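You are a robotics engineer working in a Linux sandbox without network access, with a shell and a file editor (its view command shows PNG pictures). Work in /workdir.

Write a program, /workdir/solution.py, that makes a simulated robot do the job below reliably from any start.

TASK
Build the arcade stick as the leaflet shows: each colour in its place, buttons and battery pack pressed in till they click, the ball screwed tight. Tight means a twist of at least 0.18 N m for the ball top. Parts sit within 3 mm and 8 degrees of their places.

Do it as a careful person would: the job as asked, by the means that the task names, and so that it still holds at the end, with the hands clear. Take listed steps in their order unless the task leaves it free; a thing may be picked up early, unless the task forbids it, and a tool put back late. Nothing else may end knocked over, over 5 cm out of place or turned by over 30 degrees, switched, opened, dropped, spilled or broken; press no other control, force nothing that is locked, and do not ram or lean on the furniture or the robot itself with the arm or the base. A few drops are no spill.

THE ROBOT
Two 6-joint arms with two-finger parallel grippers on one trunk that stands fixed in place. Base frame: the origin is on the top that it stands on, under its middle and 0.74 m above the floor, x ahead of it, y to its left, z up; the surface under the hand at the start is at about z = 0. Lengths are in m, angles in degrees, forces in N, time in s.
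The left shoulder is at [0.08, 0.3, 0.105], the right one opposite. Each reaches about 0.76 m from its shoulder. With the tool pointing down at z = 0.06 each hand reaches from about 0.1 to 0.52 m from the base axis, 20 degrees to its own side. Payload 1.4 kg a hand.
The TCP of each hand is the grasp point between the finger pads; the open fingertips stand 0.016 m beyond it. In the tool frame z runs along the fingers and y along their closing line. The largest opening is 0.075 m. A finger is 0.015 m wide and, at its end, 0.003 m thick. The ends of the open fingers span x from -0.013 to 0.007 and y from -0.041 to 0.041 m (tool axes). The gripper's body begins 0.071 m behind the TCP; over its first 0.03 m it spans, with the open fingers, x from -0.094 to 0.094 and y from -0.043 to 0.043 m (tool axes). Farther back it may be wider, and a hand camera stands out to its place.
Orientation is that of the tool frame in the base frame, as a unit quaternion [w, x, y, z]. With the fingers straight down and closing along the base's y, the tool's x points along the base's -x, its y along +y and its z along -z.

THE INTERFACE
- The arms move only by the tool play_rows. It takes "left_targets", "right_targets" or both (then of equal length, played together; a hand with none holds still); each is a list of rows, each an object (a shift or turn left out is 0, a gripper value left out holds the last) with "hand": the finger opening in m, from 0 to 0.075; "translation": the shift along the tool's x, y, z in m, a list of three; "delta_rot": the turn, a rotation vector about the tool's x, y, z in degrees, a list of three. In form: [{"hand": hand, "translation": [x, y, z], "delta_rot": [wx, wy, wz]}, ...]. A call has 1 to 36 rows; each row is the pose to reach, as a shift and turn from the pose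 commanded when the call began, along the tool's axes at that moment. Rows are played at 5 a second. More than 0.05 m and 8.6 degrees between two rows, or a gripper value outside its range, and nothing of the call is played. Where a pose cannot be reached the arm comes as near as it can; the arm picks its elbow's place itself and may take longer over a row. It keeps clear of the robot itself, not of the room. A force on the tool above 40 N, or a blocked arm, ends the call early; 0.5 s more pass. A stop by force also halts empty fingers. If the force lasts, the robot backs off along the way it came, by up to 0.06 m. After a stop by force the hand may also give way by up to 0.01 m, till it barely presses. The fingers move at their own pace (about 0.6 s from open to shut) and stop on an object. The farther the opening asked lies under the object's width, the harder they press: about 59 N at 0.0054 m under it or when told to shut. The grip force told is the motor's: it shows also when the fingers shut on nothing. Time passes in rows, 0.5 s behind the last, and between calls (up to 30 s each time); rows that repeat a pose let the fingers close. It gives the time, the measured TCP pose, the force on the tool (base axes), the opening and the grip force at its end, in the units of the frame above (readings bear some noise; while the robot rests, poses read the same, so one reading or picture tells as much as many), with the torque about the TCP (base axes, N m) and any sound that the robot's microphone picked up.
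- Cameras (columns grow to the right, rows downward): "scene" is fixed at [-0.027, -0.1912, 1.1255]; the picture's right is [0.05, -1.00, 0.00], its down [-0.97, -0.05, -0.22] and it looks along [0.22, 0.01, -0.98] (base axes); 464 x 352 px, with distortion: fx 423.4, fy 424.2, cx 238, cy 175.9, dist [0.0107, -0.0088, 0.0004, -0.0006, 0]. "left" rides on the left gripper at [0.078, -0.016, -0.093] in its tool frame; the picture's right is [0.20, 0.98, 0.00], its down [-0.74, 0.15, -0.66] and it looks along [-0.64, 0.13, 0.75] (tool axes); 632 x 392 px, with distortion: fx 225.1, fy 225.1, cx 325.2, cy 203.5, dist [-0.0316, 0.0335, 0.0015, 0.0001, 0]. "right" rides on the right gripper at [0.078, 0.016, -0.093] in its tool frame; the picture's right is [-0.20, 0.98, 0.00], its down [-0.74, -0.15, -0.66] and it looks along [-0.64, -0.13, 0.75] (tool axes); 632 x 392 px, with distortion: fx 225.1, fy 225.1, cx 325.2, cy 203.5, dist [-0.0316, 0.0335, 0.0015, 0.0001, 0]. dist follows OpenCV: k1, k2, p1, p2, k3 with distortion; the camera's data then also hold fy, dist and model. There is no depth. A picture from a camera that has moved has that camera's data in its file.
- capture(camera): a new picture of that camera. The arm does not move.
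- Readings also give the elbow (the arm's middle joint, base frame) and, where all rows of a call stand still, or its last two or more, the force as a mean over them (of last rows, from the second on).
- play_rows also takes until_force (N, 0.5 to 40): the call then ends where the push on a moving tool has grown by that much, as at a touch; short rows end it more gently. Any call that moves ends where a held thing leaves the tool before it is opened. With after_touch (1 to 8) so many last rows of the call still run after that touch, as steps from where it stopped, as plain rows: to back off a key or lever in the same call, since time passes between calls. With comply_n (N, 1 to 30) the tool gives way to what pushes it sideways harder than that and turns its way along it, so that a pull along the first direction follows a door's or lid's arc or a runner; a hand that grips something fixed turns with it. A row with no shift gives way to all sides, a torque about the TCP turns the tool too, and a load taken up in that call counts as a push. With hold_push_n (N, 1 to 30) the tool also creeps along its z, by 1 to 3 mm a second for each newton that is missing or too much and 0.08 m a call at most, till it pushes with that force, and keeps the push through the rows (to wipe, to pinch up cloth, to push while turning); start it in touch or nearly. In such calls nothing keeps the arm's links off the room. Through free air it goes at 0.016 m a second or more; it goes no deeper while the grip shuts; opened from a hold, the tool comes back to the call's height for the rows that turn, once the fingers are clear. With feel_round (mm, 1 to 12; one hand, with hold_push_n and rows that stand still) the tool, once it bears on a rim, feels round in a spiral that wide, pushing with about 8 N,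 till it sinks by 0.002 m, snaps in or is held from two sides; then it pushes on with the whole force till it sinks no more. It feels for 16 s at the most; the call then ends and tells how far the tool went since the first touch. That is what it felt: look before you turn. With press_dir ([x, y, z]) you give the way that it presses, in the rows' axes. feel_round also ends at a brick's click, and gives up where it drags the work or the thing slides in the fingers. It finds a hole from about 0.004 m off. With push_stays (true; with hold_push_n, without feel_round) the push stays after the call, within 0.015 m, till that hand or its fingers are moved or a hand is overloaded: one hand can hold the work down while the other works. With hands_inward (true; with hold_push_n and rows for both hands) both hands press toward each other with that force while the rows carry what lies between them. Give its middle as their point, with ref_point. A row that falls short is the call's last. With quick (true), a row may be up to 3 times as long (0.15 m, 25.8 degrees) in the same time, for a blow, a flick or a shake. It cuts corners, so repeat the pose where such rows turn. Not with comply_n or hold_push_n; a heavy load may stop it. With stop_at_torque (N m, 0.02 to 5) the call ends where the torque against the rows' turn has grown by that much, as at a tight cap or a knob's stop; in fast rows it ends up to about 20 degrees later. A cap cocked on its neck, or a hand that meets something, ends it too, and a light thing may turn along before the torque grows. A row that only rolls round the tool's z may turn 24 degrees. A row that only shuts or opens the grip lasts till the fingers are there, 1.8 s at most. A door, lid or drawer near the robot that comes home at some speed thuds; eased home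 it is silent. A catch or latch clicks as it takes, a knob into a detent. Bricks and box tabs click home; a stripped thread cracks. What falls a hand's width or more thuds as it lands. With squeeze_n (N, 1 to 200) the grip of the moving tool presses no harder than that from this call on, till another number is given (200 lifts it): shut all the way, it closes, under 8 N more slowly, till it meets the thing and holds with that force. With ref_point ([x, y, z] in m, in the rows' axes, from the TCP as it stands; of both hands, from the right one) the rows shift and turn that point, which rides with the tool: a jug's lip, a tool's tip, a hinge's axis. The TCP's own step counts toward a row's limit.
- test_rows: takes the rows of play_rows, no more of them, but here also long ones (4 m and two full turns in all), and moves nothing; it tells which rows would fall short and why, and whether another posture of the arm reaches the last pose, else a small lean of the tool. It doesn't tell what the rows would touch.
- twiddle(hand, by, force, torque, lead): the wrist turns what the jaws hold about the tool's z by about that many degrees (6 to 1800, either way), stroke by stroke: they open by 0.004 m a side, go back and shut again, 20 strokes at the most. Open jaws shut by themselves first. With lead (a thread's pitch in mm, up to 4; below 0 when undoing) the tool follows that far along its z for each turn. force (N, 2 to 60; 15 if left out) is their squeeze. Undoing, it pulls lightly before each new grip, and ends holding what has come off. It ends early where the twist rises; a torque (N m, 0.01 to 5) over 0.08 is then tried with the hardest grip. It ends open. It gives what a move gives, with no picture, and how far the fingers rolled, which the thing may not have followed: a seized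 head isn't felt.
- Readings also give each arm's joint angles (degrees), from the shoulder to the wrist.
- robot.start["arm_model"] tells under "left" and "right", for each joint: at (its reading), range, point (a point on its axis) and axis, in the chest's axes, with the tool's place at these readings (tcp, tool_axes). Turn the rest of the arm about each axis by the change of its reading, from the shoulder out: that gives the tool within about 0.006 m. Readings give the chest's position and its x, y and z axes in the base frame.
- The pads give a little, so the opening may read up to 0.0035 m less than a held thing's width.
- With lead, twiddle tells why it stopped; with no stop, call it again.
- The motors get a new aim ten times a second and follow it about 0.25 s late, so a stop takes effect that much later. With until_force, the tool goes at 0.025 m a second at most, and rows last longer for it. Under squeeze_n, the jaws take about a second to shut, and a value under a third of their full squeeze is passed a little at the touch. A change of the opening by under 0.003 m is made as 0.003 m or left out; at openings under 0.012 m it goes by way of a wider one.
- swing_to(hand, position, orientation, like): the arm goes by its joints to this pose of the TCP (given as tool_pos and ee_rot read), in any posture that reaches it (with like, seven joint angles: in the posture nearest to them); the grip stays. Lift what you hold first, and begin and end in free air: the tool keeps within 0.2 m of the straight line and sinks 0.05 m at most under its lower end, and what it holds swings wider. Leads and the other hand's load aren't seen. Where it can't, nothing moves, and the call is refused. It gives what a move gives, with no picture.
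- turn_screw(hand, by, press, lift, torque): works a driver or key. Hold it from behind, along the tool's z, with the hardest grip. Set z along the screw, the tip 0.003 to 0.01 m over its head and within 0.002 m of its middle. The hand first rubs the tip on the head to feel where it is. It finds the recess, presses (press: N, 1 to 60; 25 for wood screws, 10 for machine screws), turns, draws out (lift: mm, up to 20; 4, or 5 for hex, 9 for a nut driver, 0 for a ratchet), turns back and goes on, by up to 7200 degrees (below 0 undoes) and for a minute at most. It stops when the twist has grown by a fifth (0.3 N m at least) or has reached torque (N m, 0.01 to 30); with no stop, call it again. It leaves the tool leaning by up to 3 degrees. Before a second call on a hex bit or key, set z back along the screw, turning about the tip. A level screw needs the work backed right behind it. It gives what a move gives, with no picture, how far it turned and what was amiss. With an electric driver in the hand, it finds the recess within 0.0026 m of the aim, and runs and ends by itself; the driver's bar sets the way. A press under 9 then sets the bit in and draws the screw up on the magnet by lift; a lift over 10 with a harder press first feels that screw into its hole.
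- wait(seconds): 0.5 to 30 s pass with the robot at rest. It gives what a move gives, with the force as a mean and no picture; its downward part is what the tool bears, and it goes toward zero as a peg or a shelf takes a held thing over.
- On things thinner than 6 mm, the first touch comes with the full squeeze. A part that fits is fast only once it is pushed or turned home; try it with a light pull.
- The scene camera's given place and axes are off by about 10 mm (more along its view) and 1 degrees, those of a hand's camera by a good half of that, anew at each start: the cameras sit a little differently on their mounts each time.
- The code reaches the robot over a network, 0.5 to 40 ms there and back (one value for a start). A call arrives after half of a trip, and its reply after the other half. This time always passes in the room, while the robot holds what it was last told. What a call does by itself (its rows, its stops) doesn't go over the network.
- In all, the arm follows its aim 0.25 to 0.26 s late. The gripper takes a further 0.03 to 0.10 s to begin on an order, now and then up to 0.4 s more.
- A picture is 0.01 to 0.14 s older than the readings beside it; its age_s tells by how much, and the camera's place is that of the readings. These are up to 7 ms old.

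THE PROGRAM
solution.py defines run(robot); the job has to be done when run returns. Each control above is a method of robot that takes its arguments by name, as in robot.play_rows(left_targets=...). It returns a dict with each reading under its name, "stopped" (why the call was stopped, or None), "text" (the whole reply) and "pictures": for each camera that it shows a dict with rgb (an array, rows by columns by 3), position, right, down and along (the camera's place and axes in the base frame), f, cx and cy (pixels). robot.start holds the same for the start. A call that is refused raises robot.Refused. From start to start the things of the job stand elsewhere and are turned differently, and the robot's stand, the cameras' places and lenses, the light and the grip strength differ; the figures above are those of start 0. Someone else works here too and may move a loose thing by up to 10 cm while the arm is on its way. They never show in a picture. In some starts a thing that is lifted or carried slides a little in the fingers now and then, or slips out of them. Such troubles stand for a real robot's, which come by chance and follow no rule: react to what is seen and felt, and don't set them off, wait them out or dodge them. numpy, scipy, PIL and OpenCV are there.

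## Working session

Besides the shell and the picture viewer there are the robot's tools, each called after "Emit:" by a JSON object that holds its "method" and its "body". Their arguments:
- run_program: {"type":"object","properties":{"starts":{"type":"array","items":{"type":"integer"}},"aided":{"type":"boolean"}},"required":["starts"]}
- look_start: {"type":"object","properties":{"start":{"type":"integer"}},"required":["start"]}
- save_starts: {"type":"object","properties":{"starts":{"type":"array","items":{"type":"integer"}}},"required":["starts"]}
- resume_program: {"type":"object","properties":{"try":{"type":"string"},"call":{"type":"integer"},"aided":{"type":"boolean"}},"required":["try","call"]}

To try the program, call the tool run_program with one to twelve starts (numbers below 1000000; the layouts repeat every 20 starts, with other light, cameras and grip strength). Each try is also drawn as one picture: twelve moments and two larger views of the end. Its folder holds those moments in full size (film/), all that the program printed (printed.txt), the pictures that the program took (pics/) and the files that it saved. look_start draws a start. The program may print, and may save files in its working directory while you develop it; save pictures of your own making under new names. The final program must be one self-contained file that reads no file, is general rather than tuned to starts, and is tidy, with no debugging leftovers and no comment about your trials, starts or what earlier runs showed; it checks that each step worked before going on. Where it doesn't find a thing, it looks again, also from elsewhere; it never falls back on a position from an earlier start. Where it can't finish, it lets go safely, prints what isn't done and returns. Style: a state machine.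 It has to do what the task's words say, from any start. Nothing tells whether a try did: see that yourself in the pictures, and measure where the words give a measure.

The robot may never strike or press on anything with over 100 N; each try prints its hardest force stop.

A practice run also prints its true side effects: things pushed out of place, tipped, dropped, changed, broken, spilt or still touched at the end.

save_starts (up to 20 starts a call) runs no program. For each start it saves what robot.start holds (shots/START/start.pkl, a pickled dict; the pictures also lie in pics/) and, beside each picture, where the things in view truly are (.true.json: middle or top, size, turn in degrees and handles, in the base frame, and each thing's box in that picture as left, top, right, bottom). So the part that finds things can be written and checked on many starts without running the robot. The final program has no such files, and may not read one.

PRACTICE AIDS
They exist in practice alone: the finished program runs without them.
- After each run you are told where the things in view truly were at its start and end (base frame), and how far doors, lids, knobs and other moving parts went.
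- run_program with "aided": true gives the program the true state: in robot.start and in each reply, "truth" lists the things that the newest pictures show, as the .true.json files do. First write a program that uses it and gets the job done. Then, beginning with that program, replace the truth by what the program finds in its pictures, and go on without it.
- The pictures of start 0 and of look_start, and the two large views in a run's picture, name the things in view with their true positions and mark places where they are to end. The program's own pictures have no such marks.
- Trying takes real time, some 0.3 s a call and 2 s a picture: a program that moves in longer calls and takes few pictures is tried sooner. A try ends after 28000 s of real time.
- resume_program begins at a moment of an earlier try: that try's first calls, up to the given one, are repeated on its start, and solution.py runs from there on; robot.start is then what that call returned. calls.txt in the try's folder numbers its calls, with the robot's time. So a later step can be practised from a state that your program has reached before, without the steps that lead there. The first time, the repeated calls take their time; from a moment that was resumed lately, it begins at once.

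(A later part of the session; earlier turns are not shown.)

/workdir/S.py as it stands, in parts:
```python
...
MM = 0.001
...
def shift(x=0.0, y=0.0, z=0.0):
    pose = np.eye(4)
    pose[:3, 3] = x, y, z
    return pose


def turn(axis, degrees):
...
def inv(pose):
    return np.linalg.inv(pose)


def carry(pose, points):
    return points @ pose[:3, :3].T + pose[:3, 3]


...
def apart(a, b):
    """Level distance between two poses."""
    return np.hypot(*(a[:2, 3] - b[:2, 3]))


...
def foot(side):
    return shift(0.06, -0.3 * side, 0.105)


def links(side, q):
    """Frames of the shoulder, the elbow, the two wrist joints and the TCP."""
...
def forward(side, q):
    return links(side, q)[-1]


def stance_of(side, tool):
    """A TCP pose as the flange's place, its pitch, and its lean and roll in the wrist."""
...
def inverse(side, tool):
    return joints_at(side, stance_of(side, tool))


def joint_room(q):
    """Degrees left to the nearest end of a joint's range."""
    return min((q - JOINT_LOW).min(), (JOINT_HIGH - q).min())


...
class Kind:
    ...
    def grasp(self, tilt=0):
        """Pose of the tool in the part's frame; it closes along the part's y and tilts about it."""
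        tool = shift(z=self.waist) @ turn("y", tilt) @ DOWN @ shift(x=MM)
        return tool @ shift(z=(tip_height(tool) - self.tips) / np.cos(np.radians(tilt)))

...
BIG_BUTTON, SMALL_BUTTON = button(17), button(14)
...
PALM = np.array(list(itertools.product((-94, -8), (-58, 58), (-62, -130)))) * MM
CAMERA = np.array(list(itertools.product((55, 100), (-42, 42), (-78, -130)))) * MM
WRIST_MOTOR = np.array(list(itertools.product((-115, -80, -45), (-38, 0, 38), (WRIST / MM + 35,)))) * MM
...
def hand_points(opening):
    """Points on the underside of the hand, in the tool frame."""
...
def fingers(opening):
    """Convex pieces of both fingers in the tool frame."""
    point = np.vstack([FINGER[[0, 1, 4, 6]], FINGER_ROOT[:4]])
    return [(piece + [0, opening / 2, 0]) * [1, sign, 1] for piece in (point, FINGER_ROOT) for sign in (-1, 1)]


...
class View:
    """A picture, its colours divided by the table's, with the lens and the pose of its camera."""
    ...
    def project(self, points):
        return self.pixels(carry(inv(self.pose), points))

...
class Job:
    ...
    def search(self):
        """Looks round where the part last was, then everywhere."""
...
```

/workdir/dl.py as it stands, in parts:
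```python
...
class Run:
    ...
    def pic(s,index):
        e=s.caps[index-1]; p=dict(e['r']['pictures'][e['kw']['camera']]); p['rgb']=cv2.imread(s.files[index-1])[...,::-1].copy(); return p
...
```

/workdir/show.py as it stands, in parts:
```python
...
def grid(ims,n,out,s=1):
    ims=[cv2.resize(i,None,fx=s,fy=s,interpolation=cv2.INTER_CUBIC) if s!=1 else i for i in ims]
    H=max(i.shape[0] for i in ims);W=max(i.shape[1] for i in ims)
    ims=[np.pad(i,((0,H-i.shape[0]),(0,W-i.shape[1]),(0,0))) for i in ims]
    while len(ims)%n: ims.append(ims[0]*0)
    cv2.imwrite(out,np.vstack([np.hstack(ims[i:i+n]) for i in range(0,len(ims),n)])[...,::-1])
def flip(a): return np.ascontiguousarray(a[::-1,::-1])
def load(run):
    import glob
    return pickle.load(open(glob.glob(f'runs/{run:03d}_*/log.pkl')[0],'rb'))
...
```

```bash
cd /workdir && cat > side.py <<'E'
from dl import *
r=Run(16,0); ims=[]
for e in r.L:
    if e['call']=='side':
        p=r.pic(e['index']); v=View(p); v.pose=e['pose']; im=((p['rgb']/255.)**(1/1.8)*255).astype('u1')
        F=links(1,e['qr']); T=F[-1]
        for piece,c in [(PALM,(0,255,255)),(CAMERA,(255,0,255))]+[(f,(0,255,0)) for f in fingers(.048)]:
            px=v.project(carry(T,piece)); cv2.polylines(im,[cv2.convexHull(px.astype(np.float32)).round().astype(np.int32)],True,c)
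        pts=np.array([[.06,-.3,0],foot(1)[:3,3]]+[f[:3,3] for f in F]); px=v.project(pts).round().astype(np.int32); cv2.polylines(im,[px],False,(255,0,0))
        ims.append(cv2.resize(flip(im)[0:392,140:560],None,fx=1,fy=1))
grid(ims,3,'v/a.png')
import collections,re
print(collections.Counter(re.sub(r'[\d.\-]+(, )?','',e['text'])[:130] for e in r.L if e['call']=='probe').most_common(12))
E
python side.py
```

```text
[("right hand would fall short: row  (row : the arm would meet the robot's body; short by  m and  degrees; no clear posture reaches t", 786), ('every row is in reach', 114)]
```

View /workdir/v/a.png

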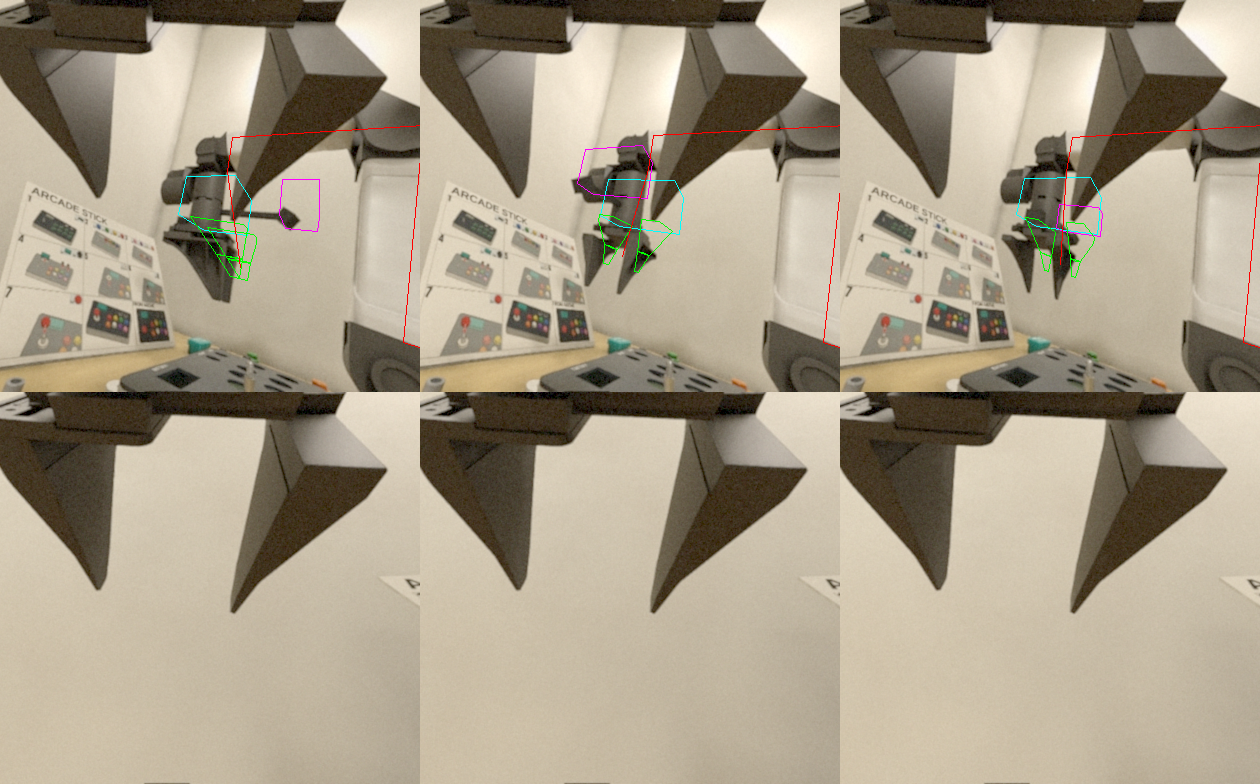

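```bash
cd /workdir && cat > selfc.py <<'E'
from dl import *
import re
r=Run(16,0); B=[];OK=[]
for e in r.L:
    if e['call']=='probe':
        m=re.search(r'short: row (\d+)',e['text']); qs=e['qs']
        if not m: OK.append(qs[-1])
        elif int(m[1])>1: k=int(m[1])-1; B.append((qs[k]+qs[k-1])/2)
B=np.array(B);OK=np.array(OK); pickle.dump((B,OK),open('selfc.pkl','wb'))
print(len(B),len(OK))
S=np.array([np.r_[stance_of(1,forward(1,q))[3:],forward(1,q)[2,3],apart(forward(1,q),foot(1))] for q in B])
for zlo,zhi in((0,.04),(.04,.08),(.08,.12),(.12,.17)):
    print('z',zlo,zhi)
    for plo in range(160,220,15):
        row=[]
        for rlo in range(-115,115,33):
            m=(S[:,3]>zlo)&(S[:,3]<zhi)&(S[:,0]>plo)&(S[:,0]<plo+15)&(S[:,2]>rlo)&(S[:,2]<rlo+33)
            row.append('%3.0f-%3.0f'%(S[m,4].min()*1e3,S[m,4].max()*1e3) if m.any() else '   -   ')
        print(plo,' | '.join(row))
E
python selfc.py
```

```text
786 114
z 0 0.04
160 122-147 | 112-127 | 107-187 | 157-197 | 107-142 | 112-127 | 127-137
175 107-132 | 102-152 | 102-177 |  92-182 |  72-172 |  92-132 | 117-132
190  87-117 |  87-127 |  77-152 |  62-172 |  57-132 |  77-122 |  87-117
205  67- 92 |  68-112 |  62-117 |  57-132 |  47- 92 |  62-112 |  67- 87
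z 0.04 0.08
160    -    | 122-122 | 177-177 | 162-162 |  77-132 | 107-132 |    -   
175 107-117 |  97-117 | 107-147 |  82-162 |  72-132 |  87-112 | 117-127
190 102-107 |  77-112 |  92-137 |  72-152 |  62-112 |  82-107 |  87-107
205  87- 92 |  67- 87 |  72-102 |  62-122 |  57- 97 |  77- 92 |  87- 87
z 0.08 0.12
160 102-102 |  97-112 |  97-137 |  72-122 |    -    |  92-102 | 107-112
175 117-117 | 102-112 |  87-112 |  87-162 |  67- 97 | 102-102 | 102-102
190    -    | 107-107 |  67-112 |  72-142 |  62-102 |    -    |    -   
205    -    |  97- 97 | 102-102 |  82- 87 |  62- 92 |    -    |    -   
z 0.12 0.17
160    -    |  87- 87 |  87- 87 |    -    |  87- 92 |    -    |    -   
175    -    |    -    | 132-132 |  97- 97 |    -    |    -    |    -   
190    -    |    -    |    -    |    -    |    -    |    -    |    -   
205    -    |    -    |    -    |    -    |    -    |    -    |    -   
```

```bash
cd /workdir && cat > selfc2.py <<'E'
from S import *
import pickle,sys
np.set_printoptions(suppress=True,linewidth=220,precision=1)
B,OK=pickle.load(open('selfc.pkl','rb'))
def frames(Q):
    out=[]
    for q in Q:
        F=links(1,q); out.append((inv(foot(1)@turn('z',q[0]))@F[4],inv(F[0])@F[4]))
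    return np.array(out)
FB,FO=frames(B),frames(OK)
def seg(p,a,b):
    t=np.clip(((p-a)@(b-a))/((b-a)@(b-a)),0,1); return np.linalg.norm(p-a-t[...,None]*(b-a),axis=-1)
def D(F,x,full=False):
    body=x[:NB]; H=x[NB:].reshape(-1,4)
    P=[np.einsum('nij,kj->nki',F[:,i,:3,:3],H[:,:3])+F[:,i,None,:3,3]*1e3 for i in (0,1)]
    d=np.stack([seg(P[0],np.array([0,0,-105.]),np.array([0,0,body[0]]))-body[1],
       seg(P[0],np.array([body[2],body[3],body[10]]),np.array([body[2],body[4],body[10]]))-body[5],
       seg(P[1],np.array([body[6],0,body[9]]),np.array([body[7],0,264]))-body[8]],-1)-H[:,3,None]
    return d if full else d.reshape(len(F),-1).min(1)
body=[-40,45,20,-15,15,40,0,0,40,0,0]; NB=len(body)
H=[[78,16,-93,20],[40,8,-90,8],[0,28,8,5],[0,-28,8,5],[0,33,-35,12],[0,-33,-35,12],[-20,35,-70,20],[-20,-35,-70,20],[-75,35,-70,20],[-75,-35,-70,20],[-44,0,-110,30],[-44,0,-160,30],[0,30,-12,6],[0,-30,-12,6]]
x0=np.r_[body,np.ravel(H)].astype(float)
def res(x): return np.r_[D(FB,x),np.minimum(D(FO,x),0),(x-x0)*.1]
print('start',np.percentile(D(FB,x0),[1,10,50,90,99]))
x=least_squares(res,x0,loss='soft_l1',f_scale=2).x
print('fit',np.percentile(D(FB,x),[0,1,10,50,90,99,100]),np.percentile(D(FO,x),[0,10]))
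print(x[:NB]); d=D(FB,x,True); w=d.reshape(len(d),-1).argmin(1); 
for k,h in enumerate(x[NB:].reshape(-1,4)): print(h,[(w==k*3+j).sum() for j in range(3)])
pickle.dump(x,open('selfx.pkl','wb'))
Q=np.array([[-4.6,-22.9,130.8,84.7,100.7,-34.2],[27.8,-27.6,133.2,84.3,103.9,-39],[15.1,-31.7,133,82.5,97.7,-43.4],[15.2,-31.7,133.7,82.1,97.8,-43.3]])
off=np.array([[-1.22,.11,-.07,-.49,.84,-.25]]+[[.19,.19,.5,2.46,-.88,-.99]]*3)
for QQ in(Q,Q+off,np.array([[-5,-20,140,77,101,-34],[28,-25,142,75,104,-39],[15,-32,141,74,98,-43]])):
    d=D(frames(QQ),x,True); print(d.reshape(len(d),-1).min(1),[np.unravel_index(a.argmin(),a.shape) for a in d])
E
python selfc2.py 2>&1 | sed 's/np.int64//g'
```

```text
start [-15.5  -9.4   0.1   8.6  16.4]
fit [-8.  -5.4 -2.8  0.   3.  16.6 26.4] [-0.5  5.7]
[-40.   39.5  22.1   3.5   3.5  44.2  15.5 -23.7  34.8   2.8  -3.8]
[  77.8   19.1 -112.    19.8] [(0), (26), (242)]
[ 40.3  14.2 -93.4  10.1] [(0), (5), (5)]
[ 6.1 24.8  7.9  3.1] [(7), (13), (2)]
[  6.4 -27.6   7.    1.3] [(16), (11), (1)]
[ -1.2  32.4 -49.3  11.8] [(0), (1), (18)]
[ -3.2 -31.7 -42.9  11.9] [(0), (19), (38)]
[ -6.1  31.1 -63.3  19.7] [(0), (62), (85)]
[ -7.3 -36.3 -67.6  16.3] [(0), (98), (79)]
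[-58.2  31.6 -67.9  21.5] [(0), (21), (10)]
[-69.3 -33.1 -70.2  21.7] [(0), (8), (4)]
[ -44.   -0. -110.   30.] [(0), (0), (0)]
[ -44.    0. -160.   30.] [(0), (0), (0)]
[-9.6 30.8 -7.9  6.7] [(1), (4), (2)]
[  3.6 -23.1 -13.8   3.8] [(0), (5), (3)]
[5.4 7.  4.6 4. ] [((12), (2)), ((12), (2)), ((12), (2)), ((12), (2))]
[ 8.6 -1.1 -6.  -6.6] [((12), (2)), ((12), (2)), ((12), (2)), ((12), (2))]
[-9.2 -8.4 -6.1] [((4), (2)), ((6), (2)), ((6), (2))]
```

```bash
cd /workdir && cat > selfc3.py <<'E'
from S import *
import pickle,sys
np.set_printoptions(suppress=True,linewidth=220,precision=1)
B,OK=pickle.load(open('selfc.pkl','rb'))
def frames(Q):
    out=[]
    for q in Q:
        F=links(1,q); out.append((inv(foot(1)@turn('z',q[0]))@F[4],inv(F[0])@F[4]))
    return np.array(out)
FB,FO=frames(B),frames(OK)
def box(p,b):
    d=np.abs(p-b[:3])-np.abs(b[3:6]); return np.linalg.norm(np.maximum(d,0),axis=-1)+np.minimum(d.max(-1),0)-b[6]
BX=[[0,0,-60,0,0,45,40],[20,0,0,0,15,0,35],[0,0,60,15,15,40,15],[0,0,130,15,15,40,15],[0,0,200,15,15,40,15]]; FR=[0,0,1,1,1]; NB=35
def D(F,x,full=False):
    H=x[NB:].reshape(-1,4)
    P=[np.einsum('nij,kj->nki',F[:,i,:3,:3],H[:,:3])+F[:,i,None,:3,3]*1e3 for i in (0,1)]
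    d=np.stack([box(P[f],b) for f,b in zip(FR,x[:NB].reshape(-1,7))],-1)-H[:,3,None]
    return d if full else d.reshape(len(F),-1).min(1)
H=[[78,16,-93,20],[40,8,-90,8],[4,26,12,3],[4,-26,12,3],[0,33,-40,10],[0,-33,-40,10],[-10,35,-65,15],[-10,-35,-65,15],[-75,35,-70,20],[-75,-35,-70,20],[-44,0,-110,30],[2,28,-12,6],[2,-28,-12,6],[-40,35,-70,18],[-40,-35,-70,18]]
x0=np.r_[np.ravel(BX),np.ravel(H)].astype(float)
w=np.r_[np.full(NB,.05),np.full(len(H)*4,.25)]
def res(x): return np.r_[D(FB,x),np.minimum(D(FO,x),0),(x-x0)*w]
x=least_squares(res,x0,loss='soft_l1',f_scale=3).x
print('fit',np.percentile(D(FB,x),[0,1,10,50,90,99,100]),np.percentile(D(FO,x),[0,10]))
print(x[:NB].reshape(-1,7)); d=D(FB,x,True); w=d.reshape(len(d),-1).argmin(1); 
for k,h in enumerate(x[NB:].reshape(-1,4)): print(h,[int((w==k*5+j).sum()) for j in range(5)])
e=D(FB,x)
for i in np.argsort(-e)[:8]: print(B[i],e[i].round(),divmod(int(w[i]),5))
Q=np.array([[-4.6,-22.9,130.8,84.7,100.7,-34.2],[27.8,-27.6,133.2,84.3,103.9,-39],[15.1,-31.7,133,82.5,97.7,-43.4],[15.2,-31.7,133.7,82.1,97.8,-43.3]])
off=np.array([[-1.22,.11,-.07,-.49,.84,-.25]]+[[.19,.19,.5,2.46,-.88,-.99]]*3)
for QQ in(Q,Q+off,np.array([[-5,-20,140,77,101,-34],[28,-25,142,75,104,-39],[15,-32,141,74,98,-43]])):
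    d=D(frames(QQ),x,True); print(d.reshape(len(d),-1).min(1),[divmod(int(a.argmin()),5) for a in d])
E
python selfc3.py
```

```text
fit [-11.3  -6.9  -3.4  -0.    3.7  17.   28.3] [-2.3  4.9]
[[ -0.2  -1.1 -59.6   0.1   1.4  44.6  37.8]
 [ 16.5   1.2   0.5   2.8   0.    7.7  44.8]
 [ -1.1  -4.1  59.1  13.9  14.7  39.1  17. ]
 [ -3.1   3.2 125.2  11.9  12.9  44.8  14.7]
 [  0.    0.  200.   15.   15.   40.   15. ]]
[  83.3   18.9 -101.4   18.3] [0, 157, 120, 0, 0]
[ 39.6   8.9 -94.8   4.4] [0, 1, 0, 0, 0]
[ 3.3 23.1 12.4  4.7] [8, 5, 0, 0, 0]
[  3.7 -28.5   7.6   3.6] [16, 12, 0, 0, 0]
[ -3.9  33.2 -47.8  15. ] [0, 55, 0, 0, 0]
[ -0.3 -36.5 -44.3   9.7] [0, 86, 0, 0, 0]
[ -2.6  36.2 -60.8  15.7] [0, 98, 0, 0, 0]
[ -7.2 -38.1 -65.8  16.5] [0, 137, 0, 0, 0]
[-74.7  35.1 -69.6  20.1] [0, 2, 0, 0, 0]
[-75.7 -33.  -69.1  17.6] [0, 0, 0, 0, 0]
[ -44.    0. -110.   30.] [0, 0, 0, 0, 0]
[ -5.7  24.9 -11.5  11.3] [0, 8, 0, 0, 0]
[  3.8 -27.7 -13.1   4.7] [0, 13, 0, 0, 0]
[-41.2  34.9 -67.2  18.5] [0, 43, 0, 0, 0]
[-38.2 -34.5 -68.8  18.1] [0, 25, 0, 0, 0]
[ 30.4 -18.6 147.3  57.7 125.7  54.3] 28.0 (0, 1)
[ 51.5   0.5 141.2  67.5  98.1 -67.3] 24.0 (6, 1)
[ 55.5 -30.3 154.   54.4 110.2 -72.4] 21.0 (13, 1)
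[ 70.   -4.5 150.   56.1 117.1 -38.8] 20.0 (6, 1)
[ 53.9  12.1 137.   75.1  93.6 -70. ] 20.0 (4, 1)
[-59.5   7.3 141.1  66.3  73.5  12.9] 18.0 (3, 0)
[-45.8   0.7 143.7  66.6  77.8  68.5] 18.0 (7, 1)
[ 62.1 -11.2 147.   62.2 110.3 -52.5] 17.0 (6, 1)
[8.  8.3 6.1 5. ] [(11, 1), (11, 1), (11, 1), (4, 1)]
[11.1 -0.2 -4.2 -5.1] [(11, 1), (11, 1), (11, 1), (11, 1)]
[-9.  -8.5 -6.6] [(4, 1), (6, 1), (6, 1)]
```

```bash
cd /workdir && cat > selfc4.py <<'E'
from S import *
import pickle
np.set_printoptions(suppress=True,linewidth=220,precision=1)
B,OK=pickle.load(open('selfc.pkl','rb'))
def balls(side,opening):
    o=opening/MM/2
    half=[(3,o+1,11,4),(0,o+3,-12,8),(-3,o+9,-45,13),(-5,37,-63,16),(-40,35,-68,18),(-75,34,-70,20)]
    return np.array([(x,s*y,z,r) for x,y,z,r in half for s in(-1,1)]+[(83,18*side,-101,18),(40,9*side,-95,6),(-44,0,-110,30)])*MM
def gap(side,q,opening,full=False):
    sh,el,_,_,tool=links(side,q); H=balls(side,opening); P=carry(tool,H[:,:3])
    f=foot(side)[:3,3]; out=[]
    for a,b,r in ((f-[0,0,.105],f-[0,0,.015],.038),(sh[:3,3]-[0,0,1e-4],sh[:3,3],.045),(sh[:3,3],el[:3,3],.031)):
        t=np.clip((P-a)@(b-a)/((b-a)@(b-a)),0,1); out.append(np.linalg.norm(P-a-t[:,None]*(b-a),axis=1)-r-H[:,3])
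    return np.min(out)
if __name__=='__main__':
    print(np.percentile([gap(1,q,.048)*1e3 for q in B],[0,1,10,50,90,99,100]))
    K=BIG_BUTTON
    for r in (.081,.091,.101,.12):
      for lean in (0,10,20):
        res=[]
        for yaw in range(0,360,10):
          for tilt in range(-40,41,10):
            for sl in {lean,-lean}:
              place=shift(.06+r,-.3)@turn('z',yaw)@shift(z=K.waist)@turn('x',sl)@shift(z=-K.waist)
              tool=place@K.grasp(tilt); P=[shift(z=-.01)@tool,tool,shift(z=.012)@tool]; Q=[inverse(1,p) for p in P]
              low=carry(P[0],hand_points(.048)); low=low[hand_points(.048)[:,2]<-.02][:,2].min()
              if min(joint_room(q) for q in Q)>2 and low>.004: res.append((round(min(gap(1,q,.048) for q in Q)*1e3),yaw,tilt,sl,round(low*1e3),Q[1].round().astype(int).tolist()))
        res.sort(reverse=True); print(r,lean,res[:1],[x[:4] for x in res[1:6]])
E
python selfc4.py
```

```text
[-6.5 -4.9 -2.5  1.   6.1 17.2 30.4]
0.081 0 [(18, 320, 30, 0, 16, [-24, 3, 139, 67, 82, 14])] [(15, 310, 30, 0), (12, 330, 30, 0), (10, 320, 20, 0), (8, 300, 30, 0), (6, 340, 30, 0)]
0.081 10 [(26, 330, 30, -10, 10, [-12, 6, 137, 69, 89, 20])] [(21, 340, 30, -10), (21, 320, 30, -10), (18, 330, 20, -10), (16, 310, 30, -10), (13, 350, 30, -10)]
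0.081 20 [(23, 340, 20, -20, 12, [4, 0, 139, 68, 99, 30])] [(19, 330, 20, -20), (15, 320, 20, -20), (15, 40, 20, 20), (14, 340, 10, -20), (12, 350, 20, -20)]
0.091 0 [(25, 320, 30, 0, 16, [-23, 4, 137, 67, 82, 15])] [(23, 310, 30, 0), (20, 330, 30, 0), (16, 320, 20, 0), (16, 300, 30, 0), (13, 340, 30, 0)]
0.091 10 [(35, 330, 30, -10, 10, [-12, 8, 134, 69, 89, 21])] [(30, 320, 30, -10), (28, 340, 30, -10), (24, 330, 20, -10), (24, 310, 30, -10), (22, 320, 20, -10)]
0.091 20 [(29, 340, 20, -20, 12, [4, 2, 136, 68, 99, 30])] [(29, 330, 20, -20), (25, 320, 20, -20), (21, 310, 20, -20), (21, 50, 20, 20), (21, 40, 20, 20)]
0.101 0 [(33, 320, 30, 0, 16, [-22, 6, 135, 67, 81, 15])] [(31, 310, 30, 0), (27, 330, 30, 0), (24, 300, 30, 0), (23, 320, 20, 0), (21, 310, 20, 0)]
0.101 10 [(43, 330, 30, -10, 10, [-11, 10, 132, 70, 89, 21])] [(39, 320, 30, -10), (36, 340, 30, -10), (33, 310, 30, -10), (31, 320, 20, -10), (30, 330, 20, -10)]
0.101 20 [(38, 330, 20, -20, 12, [-2, 4, 134, 69, 97, 34])] [(35, 340, 20, -20), (34, 320, 20, -20), (30, 330, 10, -20), (30, 310, 20, -20), (30, 50, 20, 20)]
0.12 0 [(48, 320, 30, 0, 16, [-20, 10, 131, 68, 80, 17])] [(48, 310, 30, 0), (41, 330, 30, 0), (41, 300, 30, 0), (39, 310, 20, 0), (37, 320, 20, 0)]
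0.12 10 [(57, 330, 30, -10, 10, [-10, 13, 127, 71, 88, 22])] [(56, 320, 30, -10), (51, 310, 30, -10), (49, 320, 20, -10), (48, 340, 30, -10), (45, 300, 30, -10)]
0.12 20 [(56, 330, 20, -20, 12, [-1, 8, 130, 69, 97, 34])] [(53, 320, 20, -20), (49, 310, 20, -20), (49, 50, 20, 20), (48, 340, 20, -20), (48, 330, 10, -20)]
```

```bash
cd /workdir && cat > selfc5.py <<'E'
from selfc4 import *
K=BIG_BUTTON
for xy,wall in (((.141,-.298),.42),((.156,-.331),.42),((.173,-.325),.42),((.128,-.361),.48),((.188,-.299),.42)):
  for lean in (0,10,20):
    res=[]
    for yaw in range(0,360,10):
      for tilt in (-35,-30,-20,-10,0,10,20,30,35):
        for sl in {lean,-lean}:
          place=shift(*xy)@turn('z',yaw)@shift(z=K.waist)@turn('x',sl)@shift(z=-K.waist)
          tool=place@K.grasp(tilt); P=[shift(z=-.01)@tool,tool,shift(z=.012)@tool]; Q=[inverse(1,p) for p in P]
          low=carry(P[0],hand_points(.048)); low=low[hand_points(.048)[:,2]<-.02][:,2].min()
          F=links(1,Q[1]); w=min(F[1][1,3]-.045,F[2][1,3]-.045,carry(F[2],WRIST_MOTOR)[:,1].min(),carry(F[4],hand_points(.048))[:,1].min())+wall
          if min(joint_room(q) for q in Q)>2 and low>.004 and w>.01: res.append((round(min(gap(1,q,.048) for q in Q)*1e3),yaw,tilt,sl,round(low*1e3),round(w*1e3),Q[1].round().astype(int).tolist()))
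    res.sort(reverse=True); print(xy,lean,res[:1],[x[:4]+x[5:6] for x in res[1:5]])
E
python selfc5.py; grep -h "elbow room" runs/015*/out.txt
```

```text
(0.141, -0.298) 0 [(11, 340, 35, 0, 12, 21, [-12, 10, 135, 70, 85, 7])] [(7, 340, 30, 0, 25), (5, 350, 35, 0, 49), (0, 350, 30, 0, 50), (0, 70, 30, 0, 69)]
(0.141, -0.298) 10 [(26, 330, 30, -10, 10, 21, [-12, 6, 137, 69, 89, 21])] [(22, 340, 30, -10, 36), (17, 330, 20, -10, 26), (14, 350, 30, -10, 54), (12, 320, 20, -10, 14)]
(0.141, -0.298) 20 [(22, 340, 20, -20, 12, 48, [5, 0, 139, 68, 99, 30])] [(19, 330, 20, -20, 33), (15, 320, 20, -20, 21), (14, 350, 20, -20, 66), (13, 340, 10, -20, 57)]
(0.156, -0.331) 0 [(15, 50, 35, 0, 12, 42, [22, 6, 139, 66, 106, -24])] [(14, 50, 30, 0, 34), (12, 60, 35, 0, 43), (11, 40, 35, 0, 42), (10, 350, 35, 0, 10)]
(0.156, -0.331) 10 [(29, 40, 30, 10, 10, 20, [9, 6, 136, 68, 97, -32])] [(24, 30, 30, 10, 21), (23, 50, 30, 10, 21), (18, 20, 30, 10, 24), (16, 30, 20, 10, 13)]
(0.156, -0.331) 20 [(18, 250, -35, -20, 7, 26, [4, -5, 139, 78, 114, 115])] [(16, 250, -30, -20, 17), (13, 340, 20, -20, 15), (11, 320, -10, -20, 22), (10, 260, -30, -20, 30)]
(0.173, -0.325) 0 [(29, 60, 35, 0, 12, 49, [27, 7, 138, 65, 108, -28])] [(25, 60, 30, 0, 40), (25, 50, 35, 0, 48), (24, 50, 30, 0, 40), (23, 350, 35, 0, 18)]
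(0.173, -0.325) 10 [(39, 50, 30, 10, 10, 27, [15, 8, 134, 68, 99, -35])] [(38, 40, 30, 10, 26), (33, 60, 30, 10, 30), (32, 50, 20, 10, 12), (32, 30, 30, 10, 27)]
(0.173, -0.325) 20 [(33, 320, 0, -20, 27, 15, [-2, -10, 140, 63, 106, 40])] [(32, 250, -30, -20, 23), (31, 70, 20, 20, 10), (30, 340, 20, -20, 21), (28, 330, 10, -20, 16)]
(0.128, -0.361) 0 [(9, 30, 35, 0, 12, 74, [2, 4, 142, 66, 105, -23])] [(5, 30, 30, 0, 69), (5, 20, 35, 0, 77), (5, 20, 30, 0, 74), (2, 20, 20, 0, 67)]
(0.128, -0.361) 10 [(19, 10, 30, 10, 10, 58, [-18, 6, 137, 69, 96, -29])] [(18, 20, 30, 10, 54), (13, 10, 20, 10, 40), (13, 0, 30, 10, 29), (11, 30, 30, 10, 51)]
(0.128, -0.361) 20 [(20, 10, 20, 20, 12, 12, [-28, 2, 137, 69, 88, -42])] [(16, 20, 20, 20, 33), (13, 30, 20, 20, 28), (11, 290, 0, -20, 14), (11, 20, 10, 20, 11)]
(0.188, -0.299) 0 [(42, 340, 35, 0, 12, 22, [-10, 19, 124, 72, 84, 8])] [(40, 340, 30, 0, 27), (38, 70, 35, 0, 78), (37, 70, 30, 0, 68), (36, 350, 35, 0, 49)]
(0.188, -0.299) 10 [(62, 330, 30, -10, 10, 20, [-10, 15, 126, 71, 88, 23])] [(56, 320, 20, -10, 13), (53, 340, 30, -10, 35), (52, 60, 30, 10, 56), (51, 330, 20, -10, 25)]
(0.188, -0.299) 20 [(63, 330, 20, -20, 12, 32, [-1, 10, 128, 70, 97, 34])] [(60, 320, 20, -20, 20), (57, 50, 20, 20, 27), (56, 310, 20, -20, 10), (55, 340, 20, -20, 47)]
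elbow room [np.float64(0.22999999999999998), np.float64(0.3799999999999999)]
elbow room [np.float64(0.28500000000000014), np.float64(0.28)]
elbow room [0.06, np.float64(0.15500000000000003)]
elbow room [np.float64(0.31500000000000017), 0.06]
elbow room [np.float64(0.137524999999996), np.float64(0.32999999999999996)]
elbow room [np.float64(0.33000000000000007), np.float64(0.3999999999999999)]
elbow room [np.float64(0.29500000000000015), np.float64(0.08499999999999998)]
elbow room [np.float64(0.21500000000000008), np.float64(0.23499999999999988)]
elbow room [np.float64(0.31000000000000005), np.float64(0.3899999999999999)]
elbow room [np.float64(0.27), np.float64(0.2549999999999999)]
elbow room [np.float64(0.345), 0.06]
elbow room [np.float64(0.46000000000000013), 0.06]
```

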